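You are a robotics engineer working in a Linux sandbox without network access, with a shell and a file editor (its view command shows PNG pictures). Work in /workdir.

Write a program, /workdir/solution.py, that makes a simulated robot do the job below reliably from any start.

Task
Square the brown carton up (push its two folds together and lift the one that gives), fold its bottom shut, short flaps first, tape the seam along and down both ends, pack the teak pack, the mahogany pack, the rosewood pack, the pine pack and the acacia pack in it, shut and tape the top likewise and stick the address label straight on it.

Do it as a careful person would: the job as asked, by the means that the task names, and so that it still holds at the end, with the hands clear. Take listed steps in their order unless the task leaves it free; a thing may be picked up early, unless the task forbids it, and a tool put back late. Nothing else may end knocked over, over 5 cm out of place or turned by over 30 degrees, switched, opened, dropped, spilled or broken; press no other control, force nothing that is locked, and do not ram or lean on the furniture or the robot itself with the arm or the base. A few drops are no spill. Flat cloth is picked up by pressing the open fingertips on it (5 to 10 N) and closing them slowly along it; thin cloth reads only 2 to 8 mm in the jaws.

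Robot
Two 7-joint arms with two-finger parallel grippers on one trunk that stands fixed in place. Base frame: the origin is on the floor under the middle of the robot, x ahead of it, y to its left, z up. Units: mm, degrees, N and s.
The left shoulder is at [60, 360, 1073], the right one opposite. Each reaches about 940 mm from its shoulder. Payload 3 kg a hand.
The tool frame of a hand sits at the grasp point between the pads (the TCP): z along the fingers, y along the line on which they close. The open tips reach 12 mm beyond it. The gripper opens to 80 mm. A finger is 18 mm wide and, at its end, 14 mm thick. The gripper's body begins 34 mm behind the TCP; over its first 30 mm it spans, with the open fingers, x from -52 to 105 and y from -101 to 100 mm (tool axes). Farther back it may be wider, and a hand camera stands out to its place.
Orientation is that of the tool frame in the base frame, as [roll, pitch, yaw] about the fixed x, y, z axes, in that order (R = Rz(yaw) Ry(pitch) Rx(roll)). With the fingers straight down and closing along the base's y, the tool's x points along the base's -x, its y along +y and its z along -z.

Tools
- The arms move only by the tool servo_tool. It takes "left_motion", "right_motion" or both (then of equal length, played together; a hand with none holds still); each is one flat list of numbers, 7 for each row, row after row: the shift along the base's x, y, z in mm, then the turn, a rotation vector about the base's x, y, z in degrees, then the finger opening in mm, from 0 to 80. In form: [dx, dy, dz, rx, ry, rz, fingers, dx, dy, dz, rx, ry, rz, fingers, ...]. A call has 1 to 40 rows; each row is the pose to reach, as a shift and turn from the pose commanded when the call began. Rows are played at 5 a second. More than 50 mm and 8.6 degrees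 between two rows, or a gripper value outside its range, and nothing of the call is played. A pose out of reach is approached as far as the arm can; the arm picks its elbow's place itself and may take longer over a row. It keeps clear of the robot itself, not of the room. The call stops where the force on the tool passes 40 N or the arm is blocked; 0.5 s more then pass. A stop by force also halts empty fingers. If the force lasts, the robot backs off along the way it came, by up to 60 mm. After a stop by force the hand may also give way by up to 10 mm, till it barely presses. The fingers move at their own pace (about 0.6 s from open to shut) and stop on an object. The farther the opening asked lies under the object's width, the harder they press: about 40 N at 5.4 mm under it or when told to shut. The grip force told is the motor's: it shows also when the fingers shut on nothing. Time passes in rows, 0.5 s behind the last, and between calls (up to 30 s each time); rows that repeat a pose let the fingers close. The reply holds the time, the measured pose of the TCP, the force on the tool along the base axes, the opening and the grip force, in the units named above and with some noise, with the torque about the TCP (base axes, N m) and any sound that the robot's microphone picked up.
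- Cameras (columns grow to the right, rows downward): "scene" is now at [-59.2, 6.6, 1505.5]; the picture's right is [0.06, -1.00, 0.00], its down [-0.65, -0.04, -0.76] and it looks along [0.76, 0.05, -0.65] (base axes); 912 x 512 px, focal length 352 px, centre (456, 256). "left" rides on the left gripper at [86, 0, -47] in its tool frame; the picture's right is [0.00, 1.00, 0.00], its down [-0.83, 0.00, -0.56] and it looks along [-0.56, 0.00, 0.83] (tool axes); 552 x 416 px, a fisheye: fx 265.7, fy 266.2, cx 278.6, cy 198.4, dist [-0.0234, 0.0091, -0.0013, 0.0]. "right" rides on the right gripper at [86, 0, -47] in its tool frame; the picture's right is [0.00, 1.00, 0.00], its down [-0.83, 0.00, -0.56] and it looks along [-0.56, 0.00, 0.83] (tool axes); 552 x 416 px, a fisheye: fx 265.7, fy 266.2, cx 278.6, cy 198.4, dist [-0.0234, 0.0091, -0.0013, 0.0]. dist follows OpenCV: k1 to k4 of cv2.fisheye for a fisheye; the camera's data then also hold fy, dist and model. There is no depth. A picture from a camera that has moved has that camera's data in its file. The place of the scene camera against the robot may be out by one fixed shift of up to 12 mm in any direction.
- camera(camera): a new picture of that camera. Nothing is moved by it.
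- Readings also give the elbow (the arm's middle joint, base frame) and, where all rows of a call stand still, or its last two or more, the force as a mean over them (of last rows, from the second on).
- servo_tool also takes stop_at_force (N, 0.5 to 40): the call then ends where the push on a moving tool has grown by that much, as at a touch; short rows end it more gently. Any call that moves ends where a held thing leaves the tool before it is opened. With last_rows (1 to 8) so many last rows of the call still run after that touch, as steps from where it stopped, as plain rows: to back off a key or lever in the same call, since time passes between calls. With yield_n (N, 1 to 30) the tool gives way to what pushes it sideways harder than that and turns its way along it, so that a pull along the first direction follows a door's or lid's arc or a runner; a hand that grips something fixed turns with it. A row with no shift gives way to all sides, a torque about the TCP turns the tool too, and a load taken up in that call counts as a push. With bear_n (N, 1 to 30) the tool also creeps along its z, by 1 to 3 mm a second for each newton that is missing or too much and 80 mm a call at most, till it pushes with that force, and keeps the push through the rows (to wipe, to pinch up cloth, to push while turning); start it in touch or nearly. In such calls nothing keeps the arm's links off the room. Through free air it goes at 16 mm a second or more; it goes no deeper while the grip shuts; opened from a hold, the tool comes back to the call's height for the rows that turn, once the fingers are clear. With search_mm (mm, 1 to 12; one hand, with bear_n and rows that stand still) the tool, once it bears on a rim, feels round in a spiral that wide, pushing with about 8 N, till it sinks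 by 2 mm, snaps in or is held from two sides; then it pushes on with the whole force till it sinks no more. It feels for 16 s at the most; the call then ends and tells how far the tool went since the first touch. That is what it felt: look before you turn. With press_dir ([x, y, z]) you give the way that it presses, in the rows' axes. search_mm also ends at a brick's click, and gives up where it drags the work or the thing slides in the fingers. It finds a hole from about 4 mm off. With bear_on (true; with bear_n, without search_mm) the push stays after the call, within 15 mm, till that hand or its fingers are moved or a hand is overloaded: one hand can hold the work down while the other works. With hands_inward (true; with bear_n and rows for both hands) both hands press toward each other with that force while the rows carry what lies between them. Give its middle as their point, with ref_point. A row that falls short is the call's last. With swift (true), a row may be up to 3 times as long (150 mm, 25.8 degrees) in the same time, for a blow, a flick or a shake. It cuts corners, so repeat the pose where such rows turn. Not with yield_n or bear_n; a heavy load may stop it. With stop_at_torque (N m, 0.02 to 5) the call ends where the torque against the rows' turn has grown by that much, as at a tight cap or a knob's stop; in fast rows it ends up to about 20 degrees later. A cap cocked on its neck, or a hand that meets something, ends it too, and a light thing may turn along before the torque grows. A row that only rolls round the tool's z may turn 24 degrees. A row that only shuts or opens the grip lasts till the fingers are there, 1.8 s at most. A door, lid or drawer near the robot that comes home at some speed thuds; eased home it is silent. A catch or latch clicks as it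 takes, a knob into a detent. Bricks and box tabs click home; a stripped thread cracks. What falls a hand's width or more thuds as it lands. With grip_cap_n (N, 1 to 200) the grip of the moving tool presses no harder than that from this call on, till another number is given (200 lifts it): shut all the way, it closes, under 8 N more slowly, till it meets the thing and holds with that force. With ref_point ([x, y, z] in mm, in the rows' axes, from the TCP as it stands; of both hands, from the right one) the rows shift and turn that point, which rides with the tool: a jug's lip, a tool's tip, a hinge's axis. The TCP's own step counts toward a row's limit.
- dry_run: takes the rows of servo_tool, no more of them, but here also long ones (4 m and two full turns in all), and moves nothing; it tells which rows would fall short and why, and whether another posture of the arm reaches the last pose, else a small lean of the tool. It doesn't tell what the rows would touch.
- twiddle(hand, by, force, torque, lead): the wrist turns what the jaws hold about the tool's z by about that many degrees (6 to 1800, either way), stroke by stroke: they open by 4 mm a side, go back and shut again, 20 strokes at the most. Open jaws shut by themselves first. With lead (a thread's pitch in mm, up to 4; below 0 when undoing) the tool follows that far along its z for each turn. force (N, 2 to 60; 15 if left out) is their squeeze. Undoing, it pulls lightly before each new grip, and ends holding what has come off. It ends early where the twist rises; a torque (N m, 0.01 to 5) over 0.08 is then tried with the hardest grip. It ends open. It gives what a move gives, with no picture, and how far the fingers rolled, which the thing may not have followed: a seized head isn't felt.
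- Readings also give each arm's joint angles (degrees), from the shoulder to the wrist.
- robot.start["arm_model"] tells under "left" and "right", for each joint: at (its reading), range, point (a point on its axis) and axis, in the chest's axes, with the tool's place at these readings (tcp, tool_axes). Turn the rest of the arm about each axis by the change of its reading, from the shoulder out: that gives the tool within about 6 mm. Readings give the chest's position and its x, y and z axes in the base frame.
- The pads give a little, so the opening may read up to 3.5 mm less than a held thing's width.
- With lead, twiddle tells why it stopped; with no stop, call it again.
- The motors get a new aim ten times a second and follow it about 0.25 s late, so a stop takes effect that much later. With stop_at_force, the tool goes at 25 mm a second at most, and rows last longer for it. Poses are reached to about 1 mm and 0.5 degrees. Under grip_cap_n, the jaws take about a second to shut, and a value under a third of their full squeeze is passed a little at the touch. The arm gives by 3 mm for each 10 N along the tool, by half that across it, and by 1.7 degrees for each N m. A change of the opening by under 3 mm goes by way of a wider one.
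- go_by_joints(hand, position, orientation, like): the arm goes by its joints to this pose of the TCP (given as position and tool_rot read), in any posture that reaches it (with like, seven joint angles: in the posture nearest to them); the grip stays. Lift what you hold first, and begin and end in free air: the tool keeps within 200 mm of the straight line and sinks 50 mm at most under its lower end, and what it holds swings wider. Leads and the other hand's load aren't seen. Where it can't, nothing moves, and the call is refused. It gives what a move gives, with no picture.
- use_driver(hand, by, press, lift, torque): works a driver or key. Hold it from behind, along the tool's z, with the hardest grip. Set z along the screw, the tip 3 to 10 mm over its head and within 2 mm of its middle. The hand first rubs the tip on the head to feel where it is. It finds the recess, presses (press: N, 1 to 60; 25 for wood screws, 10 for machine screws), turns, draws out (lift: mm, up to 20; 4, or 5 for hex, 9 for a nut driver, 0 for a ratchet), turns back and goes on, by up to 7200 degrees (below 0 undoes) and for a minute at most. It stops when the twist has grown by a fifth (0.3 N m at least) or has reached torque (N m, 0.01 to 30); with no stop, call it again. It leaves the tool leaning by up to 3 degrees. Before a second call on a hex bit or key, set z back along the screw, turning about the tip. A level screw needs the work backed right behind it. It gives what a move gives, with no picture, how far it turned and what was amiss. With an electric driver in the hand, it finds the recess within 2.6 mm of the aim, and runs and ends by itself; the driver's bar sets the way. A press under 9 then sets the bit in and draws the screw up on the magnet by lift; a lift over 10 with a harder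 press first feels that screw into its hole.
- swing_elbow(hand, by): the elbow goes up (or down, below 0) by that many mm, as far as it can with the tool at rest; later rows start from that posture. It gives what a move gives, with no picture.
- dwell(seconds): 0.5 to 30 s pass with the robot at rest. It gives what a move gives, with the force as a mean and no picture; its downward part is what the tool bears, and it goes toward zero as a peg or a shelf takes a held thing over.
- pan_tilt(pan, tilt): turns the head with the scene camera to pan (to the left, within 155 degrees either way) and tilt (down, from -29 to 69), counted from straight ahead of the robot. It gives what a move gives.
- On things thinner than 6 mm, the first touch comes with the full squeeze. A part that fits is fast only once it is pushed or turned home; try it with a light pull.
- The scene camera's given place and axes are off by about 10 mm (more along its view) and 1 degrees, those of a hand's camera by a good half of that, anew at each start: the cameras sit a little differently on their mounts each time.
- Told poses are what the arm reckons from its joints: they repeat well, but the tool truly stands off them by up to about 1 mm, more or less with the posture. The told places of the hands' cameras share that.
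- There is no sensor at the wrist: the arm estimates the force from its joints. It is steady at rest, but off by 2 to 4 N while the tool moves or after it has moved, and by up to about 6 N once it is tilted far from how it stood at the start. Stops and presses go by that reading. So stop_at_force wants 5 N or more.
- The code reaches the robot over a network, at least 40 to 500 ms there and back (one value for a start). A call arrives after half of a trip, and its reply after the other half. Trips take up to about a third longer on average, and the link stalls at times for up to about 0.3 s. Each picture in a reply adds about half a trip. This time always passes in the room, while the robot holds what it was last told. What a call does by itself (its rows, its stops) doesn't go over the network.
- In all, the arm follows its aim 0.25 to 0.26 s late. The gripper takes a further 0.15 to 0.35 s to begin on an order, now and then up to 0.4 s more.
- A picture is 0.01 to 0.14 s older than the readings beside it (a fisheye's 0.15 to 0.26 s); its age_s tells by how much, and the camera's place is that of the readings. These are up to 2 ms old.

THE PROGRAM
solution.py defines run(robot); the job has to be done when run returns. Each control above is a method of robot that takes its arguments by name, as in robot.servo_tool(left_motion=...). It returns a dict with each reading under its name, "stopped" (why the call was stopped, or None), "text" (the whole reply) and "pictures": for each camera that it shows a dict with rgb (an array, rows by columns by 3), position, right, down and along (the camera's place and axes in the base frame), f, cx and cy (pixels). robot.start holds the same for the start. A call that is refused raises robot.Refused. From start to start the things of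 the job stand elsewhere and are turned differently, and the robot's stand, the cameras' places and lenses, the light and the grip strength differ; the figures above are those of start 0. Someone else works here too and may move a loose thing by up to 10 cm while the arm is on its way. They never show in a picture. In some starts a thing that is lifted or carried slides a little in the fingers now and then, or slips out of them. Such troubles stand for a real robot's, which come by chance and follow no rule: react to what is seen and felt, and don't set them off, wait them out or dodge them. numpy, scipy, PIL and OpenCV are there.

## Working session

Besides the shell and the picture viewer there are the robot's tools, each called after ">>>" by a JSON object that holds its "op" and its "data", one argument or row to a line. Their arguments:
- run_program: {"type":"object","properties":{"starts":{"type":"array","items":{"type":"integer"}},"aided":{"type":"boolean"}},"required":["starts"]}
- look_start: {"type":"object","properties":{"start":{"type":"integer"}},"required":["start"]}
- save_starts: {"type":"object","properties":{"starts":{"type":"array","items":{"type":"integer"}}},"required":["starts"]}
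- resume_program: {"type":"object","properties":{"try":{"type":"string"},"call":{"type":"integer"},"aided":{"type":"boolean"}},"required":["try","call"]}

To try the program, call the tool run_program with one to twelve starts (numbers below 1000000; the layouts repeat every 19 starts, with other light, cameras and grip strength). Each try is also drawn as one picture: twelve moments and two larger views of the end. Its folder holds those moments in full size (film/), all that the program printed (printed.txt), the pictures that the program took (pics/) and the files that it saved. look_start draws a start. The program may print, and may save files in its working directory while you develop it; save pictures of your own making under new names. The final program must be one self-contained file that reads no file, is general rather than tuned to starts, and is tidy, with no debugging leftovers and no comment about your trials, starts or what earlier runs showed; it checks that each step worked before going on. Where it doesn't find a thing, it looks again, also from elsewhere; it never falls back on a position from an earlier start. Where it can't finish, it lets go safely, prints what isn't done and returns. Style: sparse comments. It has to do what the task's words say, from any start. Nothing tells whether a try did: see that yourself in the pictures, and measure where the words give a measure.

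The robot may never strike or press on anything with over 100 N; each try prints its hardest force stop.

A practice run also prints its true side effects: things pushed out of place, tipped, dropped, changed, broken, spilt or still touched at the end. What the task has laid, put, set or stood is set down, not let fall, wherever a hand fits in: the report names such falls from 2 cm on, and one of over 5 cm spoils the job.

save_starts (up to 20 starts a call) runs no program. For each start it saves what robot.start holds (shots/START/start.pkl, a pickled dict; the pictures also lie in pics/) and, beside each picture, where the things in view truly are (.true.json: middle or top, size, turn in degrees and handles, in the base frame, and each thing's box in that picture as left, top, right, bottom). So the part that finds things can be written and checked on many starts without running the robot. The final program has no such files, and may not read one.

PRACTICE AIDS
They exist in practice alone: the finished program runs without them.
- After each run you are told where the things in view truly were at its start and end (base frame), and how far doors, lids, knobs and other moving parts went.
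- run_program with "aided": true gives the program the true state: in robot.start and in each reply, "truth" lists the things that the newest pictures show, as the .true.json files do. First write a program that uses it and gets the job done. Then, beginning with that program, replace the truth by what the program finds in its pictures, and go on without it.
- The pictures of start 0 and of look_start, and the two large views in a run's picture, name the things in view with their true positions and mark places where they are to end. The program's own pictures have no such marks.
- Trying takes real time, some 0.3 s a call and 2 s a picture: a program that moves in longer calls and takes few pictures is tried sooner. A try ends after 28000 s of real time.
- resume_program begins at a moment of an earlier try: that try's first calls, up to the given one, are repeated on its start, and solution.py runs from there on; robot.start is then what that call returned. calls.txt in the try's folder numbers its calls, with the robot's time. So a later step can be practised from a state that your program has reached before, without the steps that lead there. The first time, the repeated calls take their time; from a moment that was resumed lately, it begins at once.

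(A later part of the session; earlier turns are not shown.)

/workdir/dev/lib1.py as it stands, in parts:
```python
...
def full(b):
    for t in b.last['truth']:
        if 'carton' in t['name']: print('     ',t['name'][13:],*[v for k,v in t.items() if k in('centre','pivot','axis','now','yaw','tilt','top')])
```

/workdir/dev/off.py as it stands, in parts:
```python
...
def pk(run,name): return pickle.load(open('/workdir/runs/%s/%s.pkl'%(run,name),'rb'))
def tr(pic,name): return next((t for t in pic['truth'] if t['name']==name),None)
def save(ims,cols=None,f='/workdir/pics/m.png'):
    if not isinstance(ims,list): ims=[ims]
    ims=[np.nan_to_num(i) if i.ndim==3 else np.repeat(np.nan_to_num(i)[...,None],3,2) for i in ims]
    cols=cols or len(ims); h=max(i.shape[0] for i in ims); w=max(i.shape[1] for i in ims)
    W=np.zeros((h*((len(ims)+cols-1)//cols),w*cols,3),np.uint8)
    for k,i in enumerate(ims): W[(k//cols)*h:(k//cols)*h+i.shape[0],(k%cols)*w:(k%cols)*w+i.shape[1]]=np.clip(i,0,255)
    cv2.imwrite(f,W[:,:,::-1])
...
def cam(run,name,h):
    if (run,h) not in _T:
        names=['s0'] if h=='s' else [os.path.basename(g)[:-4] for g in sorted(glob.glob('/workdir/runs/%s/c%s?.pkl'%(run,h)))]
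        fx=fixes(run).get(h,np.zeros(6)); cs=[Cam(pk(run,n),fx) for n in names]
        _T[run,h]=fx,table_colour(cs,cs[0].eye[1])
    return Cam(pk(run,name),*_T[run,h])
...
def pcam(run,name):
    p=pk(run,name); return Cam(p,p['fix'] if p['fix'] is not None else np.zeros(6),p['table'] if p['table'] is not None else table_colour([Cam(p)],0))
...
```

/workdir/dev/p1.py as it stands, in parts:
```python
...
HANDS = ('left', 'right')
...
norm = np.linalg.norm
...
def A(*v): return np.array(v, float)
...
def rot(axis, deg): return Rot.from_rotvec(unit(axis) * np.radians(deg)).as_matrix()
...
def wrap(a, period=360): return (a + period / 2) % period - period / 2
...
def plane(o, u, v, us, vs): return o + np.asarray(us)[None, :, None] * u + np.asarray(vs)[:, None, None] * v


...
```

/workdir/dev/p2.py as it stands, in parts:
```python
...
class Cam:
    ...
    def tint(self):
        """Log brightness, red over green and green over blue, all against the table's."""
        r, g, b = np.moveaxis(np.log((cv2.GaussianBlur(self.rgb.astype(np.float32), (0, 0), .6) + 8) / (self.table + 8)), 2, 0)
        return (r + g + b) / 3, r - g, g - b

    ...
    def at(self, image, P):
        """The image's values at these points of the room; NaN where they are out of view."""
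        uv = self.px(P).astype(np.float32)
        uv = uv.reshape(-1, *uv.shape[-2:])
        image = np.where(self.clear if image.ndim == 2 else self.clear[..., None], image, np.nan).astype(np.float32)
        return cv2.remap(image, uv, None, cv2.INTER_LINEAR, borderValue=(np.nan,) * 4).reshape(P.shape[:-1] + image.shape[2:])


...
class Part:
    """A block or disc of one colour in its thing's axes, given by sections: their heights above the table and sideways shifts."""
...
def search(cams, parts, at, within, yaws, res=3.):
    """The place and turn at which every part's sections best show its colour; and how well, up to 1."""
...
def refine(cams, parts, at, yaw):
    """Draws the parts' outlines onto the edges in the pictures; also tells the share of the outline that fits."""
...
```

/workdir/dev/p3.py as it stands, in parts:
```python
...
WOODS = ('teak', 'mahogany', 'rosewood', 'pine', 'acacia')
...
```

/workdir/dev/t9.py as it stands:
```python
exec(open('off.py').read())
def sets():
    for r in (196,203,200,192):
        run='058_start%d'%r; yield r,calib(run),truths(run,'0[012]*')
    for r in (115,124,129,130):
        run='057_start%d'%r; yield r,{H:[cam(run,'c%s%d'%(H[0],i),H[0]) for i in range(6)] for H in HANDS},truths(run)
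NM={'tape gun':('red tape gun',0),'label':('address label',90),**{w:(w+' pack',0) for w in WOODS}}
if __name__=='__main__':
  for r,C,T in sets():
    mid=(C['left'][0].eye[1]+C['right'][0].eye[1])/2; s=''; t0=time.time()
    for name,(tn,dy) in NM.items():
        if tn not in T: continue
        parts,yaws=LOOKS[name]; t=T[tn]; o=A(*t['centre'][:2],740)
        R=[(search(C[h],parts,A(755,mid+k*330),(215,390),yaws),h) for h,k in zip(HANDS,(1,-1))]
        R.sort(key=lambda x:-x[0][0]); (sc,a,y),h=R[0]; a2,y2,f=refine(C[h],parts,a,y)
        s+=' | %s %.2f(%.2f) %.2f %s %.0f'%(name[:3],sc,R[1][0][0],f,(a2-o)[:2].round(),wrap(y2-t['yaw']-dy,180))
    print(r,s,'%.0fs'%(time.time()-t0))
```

```bash
cd /workdir/dev; cat > t10.py <<'E'
exec(open('t9.py').read().split("if __name__")[0])
def mk(w,h): return [Part('white', (0, 0), (47, 47), h)] + [Part(w, (u, 0), (25, 46), h) for u in (-35.5, 35.5)]
cases=[]
for r,C,T in sets():
    for w in WOODS:
        t=T.get(w+' pack')
        if t: cases.append(('cal',r,w,C['left'],t))
for g in sorted(glob.glob('/workdir/runs/058_start192/[345]*l.pkl')):
    n=os.path.basename(g)[:-4]; p=pk('058_start192',n)
    if int(n[:3])<345: continue
    for w in WOODS:
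        t=tr(p,w+' pack'); c=pcam('058_start192',n)
        if t and t['centre'][2]<756 and np.isfinite(c.at(c.tint[0],plane(A(*t['centre']),X,Y,(-55,55),(-55,55)))).all(): cases.append(('one',n,w,[c],t))
for r in (115,124,129,130):
    for n in ('p0','p1'):
        run='057_start%d'%r
        if not os.path.exists('/workdir/runs/%s/%s.pkl'%(run,n)): continue
        p=pk(run,n); c=cam(run,n,'l')
        for w in WOODS:
            t=tr(p,w+' pack')
            if t and np.isfinite(c.at(c.tint[0],plane(A(*t['centre']),X,Y,(-55,55),(-55,55)))).all(): cases.append(('one',(r,n),w,[c],t))
print(len(cases))
for hs,hr in ((28,28),(28,(1,28)),((14,28),(1,28)),((1,28),(1,28)),((14,28),28)):
    E=[];S=[];F=[]
    for kind,r,w,cams,t in cases:
        o=A(*t['centre'][:2],740); s,a,y=search(cams,mk(w,hs),o,60,range(-90,90,8)); a2,y2,f=refine(cams,mk(w,hr),a,y)
        E.append((norm(a2-o),abs(wrap(y2-t['yaw'],180)))); S.append(s); F.append(f)
    E=np.array(E); one=np.array([c[0]=='one' for c in cases])
    print(hs,hr,'cal',np.percentile(E[~one,0],[50,80,90,100]),'one',np.percentile(E[one,0],[50,80,90,100]),'yaw',np.percentile(E[:,1],[50,90,100]),'score',np.percentile(S,[0,10,50]).round(2)*100,'fit',np.percentile(F,[0,10,50]).round(2)*100)
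E
python3 t10.py
python3 - <<'E'
exec(open('/workdir/dev/t9.py').read().split("if __name__")[0].replace("'off.py'","'/workdir/dev/off.py'"))
ims=[]
for r,C,T in sets():
    t=T['address label']; o=A(*t['centre'][:2],740)
    for c in C['right'][:1]:
        g=plane(o+Z*75,-Y,-X,np.arange(-110,110,.8),np.arange(-130,110,.8)); ims+= [c.at(c.rgb,g)]
        l,a,b=(np.nanmedian(c.at(x,plane(o+Z*75,X,Y,range(-25,25,3),range(-25,25,3)))) for x in c.tint)
        Q=rot(Z,t['yaw']+90); l2,a2,b2=(np.nanmedian(c.at(x,plane(o+Z*75,Q[:,0],Q[:,1],range(0,60,3),(-46,-44,44,46)))) for x in c.tint)
        print(r,A(l,a,b).round(2)*100,A(l2,a2,b2).round(2)*100,c.table)
save(ims,4)
E
```

```text
80
28 28 cal [ 1.1  3.1  8.5 33.4] one [0.9 1.3 1.6 2.8] yaw [0.3 0.6 8.7] score [50. 64. 74.] fit [52. 63. 82.]
28 (1, 28) cal [1.  1.4 1.6 3.5] one [0.8 1.2 1.4 2.6] yaw [0.3 0.9 1.3] score [50. 64. 74.] fit [40. 59. 71.]
(14, 28) (1, 28) cal [1.  1.4 1.6 3.4] one [0.8 1.2 1.4 2.7] yaw [0.4 0.9 1.3] score [18. 45. 59.] fit [40. 59. 71.]
(1, 28) (1, 28) cal [1.  1.4 2.  3.4] one [0.8 1.2 1.4 2.7] yaw [0.4 0.9 1.3] score [ 7. 24. 48.] fit [41. 59. 71.]
(14, 28) 28 cal [ 1.   1.8  5.8 32.8] one [0.9 1.3 1.6 2.8] yaw [0.3 0.5 3.6] score [18. 45. 59.] fit [51. 63. 81.]
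196 [117. -15.  -7.] [  4. -21. -15.] [59.  45.3 37.8]
203 [110. -10.  -7.] [ -8. -16. -15.] [49.5 41.7 35.8]
200 [104.  -9.  -5.] [ -7. -14. -13.] [47.9 38.9 33.9]
192 [107. -12.  -7.] [ -7. -17. -14.] [55.  41.  32.3]
115 [107.  -6.  -3.] [nan nan nan] [43.5 42.  39.1]
124 [125.  -8.  -5.] [  8. -12. -12.] [39.4 31.6 26.1]
129 [102.  -6.  -0.] [-13. -11.  -9.] [51.4 41.3 36.1]
130 [nan nan nan] [nan nan nan] [47.2 38.8 33.1]<stdin>:8: RuntimeWarning: All-NaN slice encountered
<stdin>:7: RuntimeWarning: All-NaN slice encountered
```

View /workdir/pics/m.png

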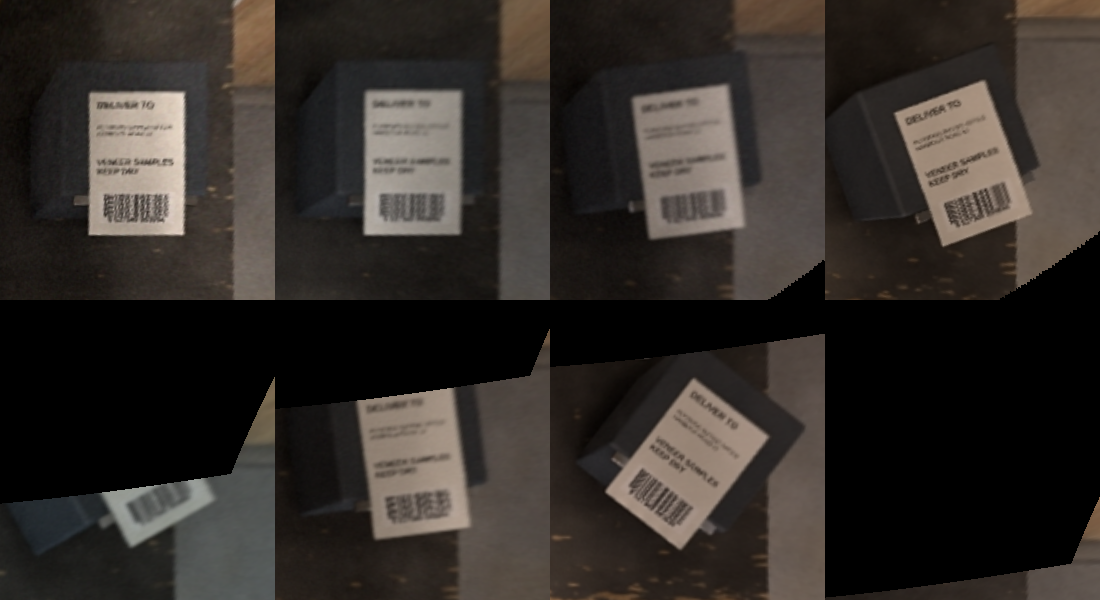

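```bash
cd /workdir/dev; cat > t11.py <<'E'
import warnings; warnings.simplefilter('ignore')
exec(open('t9.py').read().split("if __name__")[0])
def col(cams,P):
    v=np.vstack([c.at(c.rgb,P).reshape(-1,3) for c in cams]); v=v[np.isfinite(v[:,0])]
    if len(v)<20: return np.full(3,np.nan)
    v=v[np.argsort(v.sum(1))]; return np.median(v[len(v)//2:],0)
def tint(v,k=8):
    r,g,b=np.log(v+k); return A((r+g+b)/3,r-g,g-b)
rows=[]
def add(tag,cams,T,table):
    d={'table':table}
    c=T['brown carton']; o=A(*c['centre'][:2],750); Q=rot(Z,c['yaw']+90)
    d['carton']=col(cams,plane(o,Q[:,0],Q[:,1],range(-100,100,10),range(-250,90,10)))
    W=[]
    for w in WOODS:
        t=T.get(w+' pack')
        if t:
            Q=rot(Z,t['yaw']); o=A(*t['centre'][:2],768)
            d[w]=col(cams,plane(o,Q[:,0],Q[:,1],(-40,-36,-32,32,36,40),range(-14,15,4))); W.append(col(cams,plane(o,Q[:,0],Q[:,1],range(-16,17,4),range(-16,17,4))))
    d['band']=np.nanmedian(W,0) if W else np.full(3,np.nan)
    t=T.get('address label')
    if t: d['label']=col(cams,plane(A(*t['centre']),X,Y,range(-25,25,3),range(-25,25,3)))
    rows.append((tag,d))
for r,C,T in sets():
    for h in HANDS: add((r,h[0]),C[h],T,C[h][0].table)
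for tag,d in rows:
    print(tag,d['table'].round(),d['carton'].round(),' '.join('%s%s'%(k[:2],((tint(d[k])-tint(d['table']))*100).round().astype(int)) for k in ('carton','band','label','pine','acacia') if k in d and np.isfinite(d[k]).all()))
for ref in ('table','carton'):
    print(ref)
    for k in ('table','carton','band','label',*WOODS):
        v=np.array([tint(d[k])-tint(d[ref]) for _,d in rows if k in d]); print('  ',k,(np.nanmean(v,0)*100).round(),(np.nanstd(v,0)*100).round(1),np.isfinite(v[:,0]).sum())
E
python3 t11.py | sed 's/\. / /g; s/\.\]/]/g; s/\[ */[/g; s/  */ /g'
```

```text
(196, 'l') [64 56 49] [172 133 90] ca[75 12 25] ba[123 -7 0] la[101 -7 -4] pi[97 3 21] ac[83 10 32]
(196, 'r') [59 45 38] [183 140 94] ca[95 3 22] ba[122 -14 -4] la[138 -16 -8] pi[88 -7 15] ac[77 4 24]
(203, 'l') [47 41 36] [136 105 72] ca[80 13 24] ba[128 -6 0] la[108 -7 -3] pi[120 1 20] ac[92 12 31]
(203, 'r') [49 42 36] [127 99 68] ca[73 9 21] ba[114 -8 -2] la[109 -10 -7] pi[117 -2 15] ac[92 5 18]
(200, 'l') [53 47 43] [144 112 78] ca[73 14 24] ba[124 -4 0] la[125 -6 -5] pi[113 3 19] ac[94 13 30]
(200, 'r') [48 39 34] [146 110 75] ca[87 10 24] ba[129 -7 -2] la[132 -9 -5] pi[126 0 20] ac[88 9 20]
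(192, 'l') [52 42 35] [148 111 73] ca[82 10 23] ba[132 -9 -3] la[99 -10 -5] pi[111 -1 19] ac[91 8 28]
(192, 'r') [55 41 32] [154 110 69] ca[82 7 22] ba[114 -11 -1] la[129 -12 -7] pi[111 -6 12] ac[67 7 20]
(115, 'l') [62 53 47] [171 128 88] ca[77 15 25] ba[116 -4 0] la[112 -6 -4] pi[103 3 22] ac[76 16 30]
(115, 'r') [43 42 39] [138 114 81] ca[86 14 26] ba[125 -3 2] la[115 -6 -2] pi[102 3 24] ac[95 10 20]
(124, 'l') [59 51 46] [156 117 82] ca[71 15 24] ba[120 -3 1] la[108 -5 -4] pi[116 3 19] ac[88 16 31]
(124, 'r') [39 32 26] [122 87 57] ca[84 13 23] ba[125 -5 -1] la[131 -8 -5] pi[123 1 17] ac[80 10 20]
(129, 'l') [56 47 42] [157 115 79] ca[76 15 25] ba[129 -3 0] la[92 -5 -3] pi[118 4 21] ac[96 14 31]
(129, 'r') [51 41 36] [155 110 73] ca[83 14 27] ba[130 -5 1] la[119 -6 -2] pi[121 2 19] ac[100 12 31]
(130, 'l') [49 41 36] [136 99 67] ca[75 15 24] ba[126 -4 0] la[129 -6 -5] pi[117 2 19] ac[99 12 29]
(130, 'r') [47 39 33] [147 105 70] ca[85 14 24] ba[140 -4 0] la[142 -7 -5] pi[128 2 18] ac[109 11 26]
table
 table [0 0 0] [0 0 0] 16
 carton [80 12 24] [6.3 3.5 1.3] 16
 band [125 -6 -1] [6.8 3 1.5] 16
 label [118 -8 -5] [14.3 3 1.8] 16
 teak [61 24 43] [11.3 4.6 7.9] 16
 mahogany [37 56 22] [6 4.8 3.4] 16
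 rosewood [17 26 -15] [11.1 4.7 4.3] 16
 pine [113 1 19] [10.6 3 2.8] 16
 acacia [89 11 26] [10.3 3.3 5 ] 16
carton
 table [-80 -12 -24] [6.3 3.5 1.3] 16
 carton [0 0 0] [0 0 0] 16
 band [45 -18 -25] [7.6 0.7 0.8] 16
 label [38 -20 -29] [11.9 0.8 0.8] 16
 teak [-19 12 19] [9.9 3.2 8.2] 16
 mahogany [-43 44 -2] [7.7 3.9 2.8] 16
 rosewood [-63 14 -39] [8.1 3.8 3.8] 16
 pine [33 -11 -5] [13.4 1.1 2 ] 16
 acacia [9 -1 2] [12.9 1.8 4.4] 16
```

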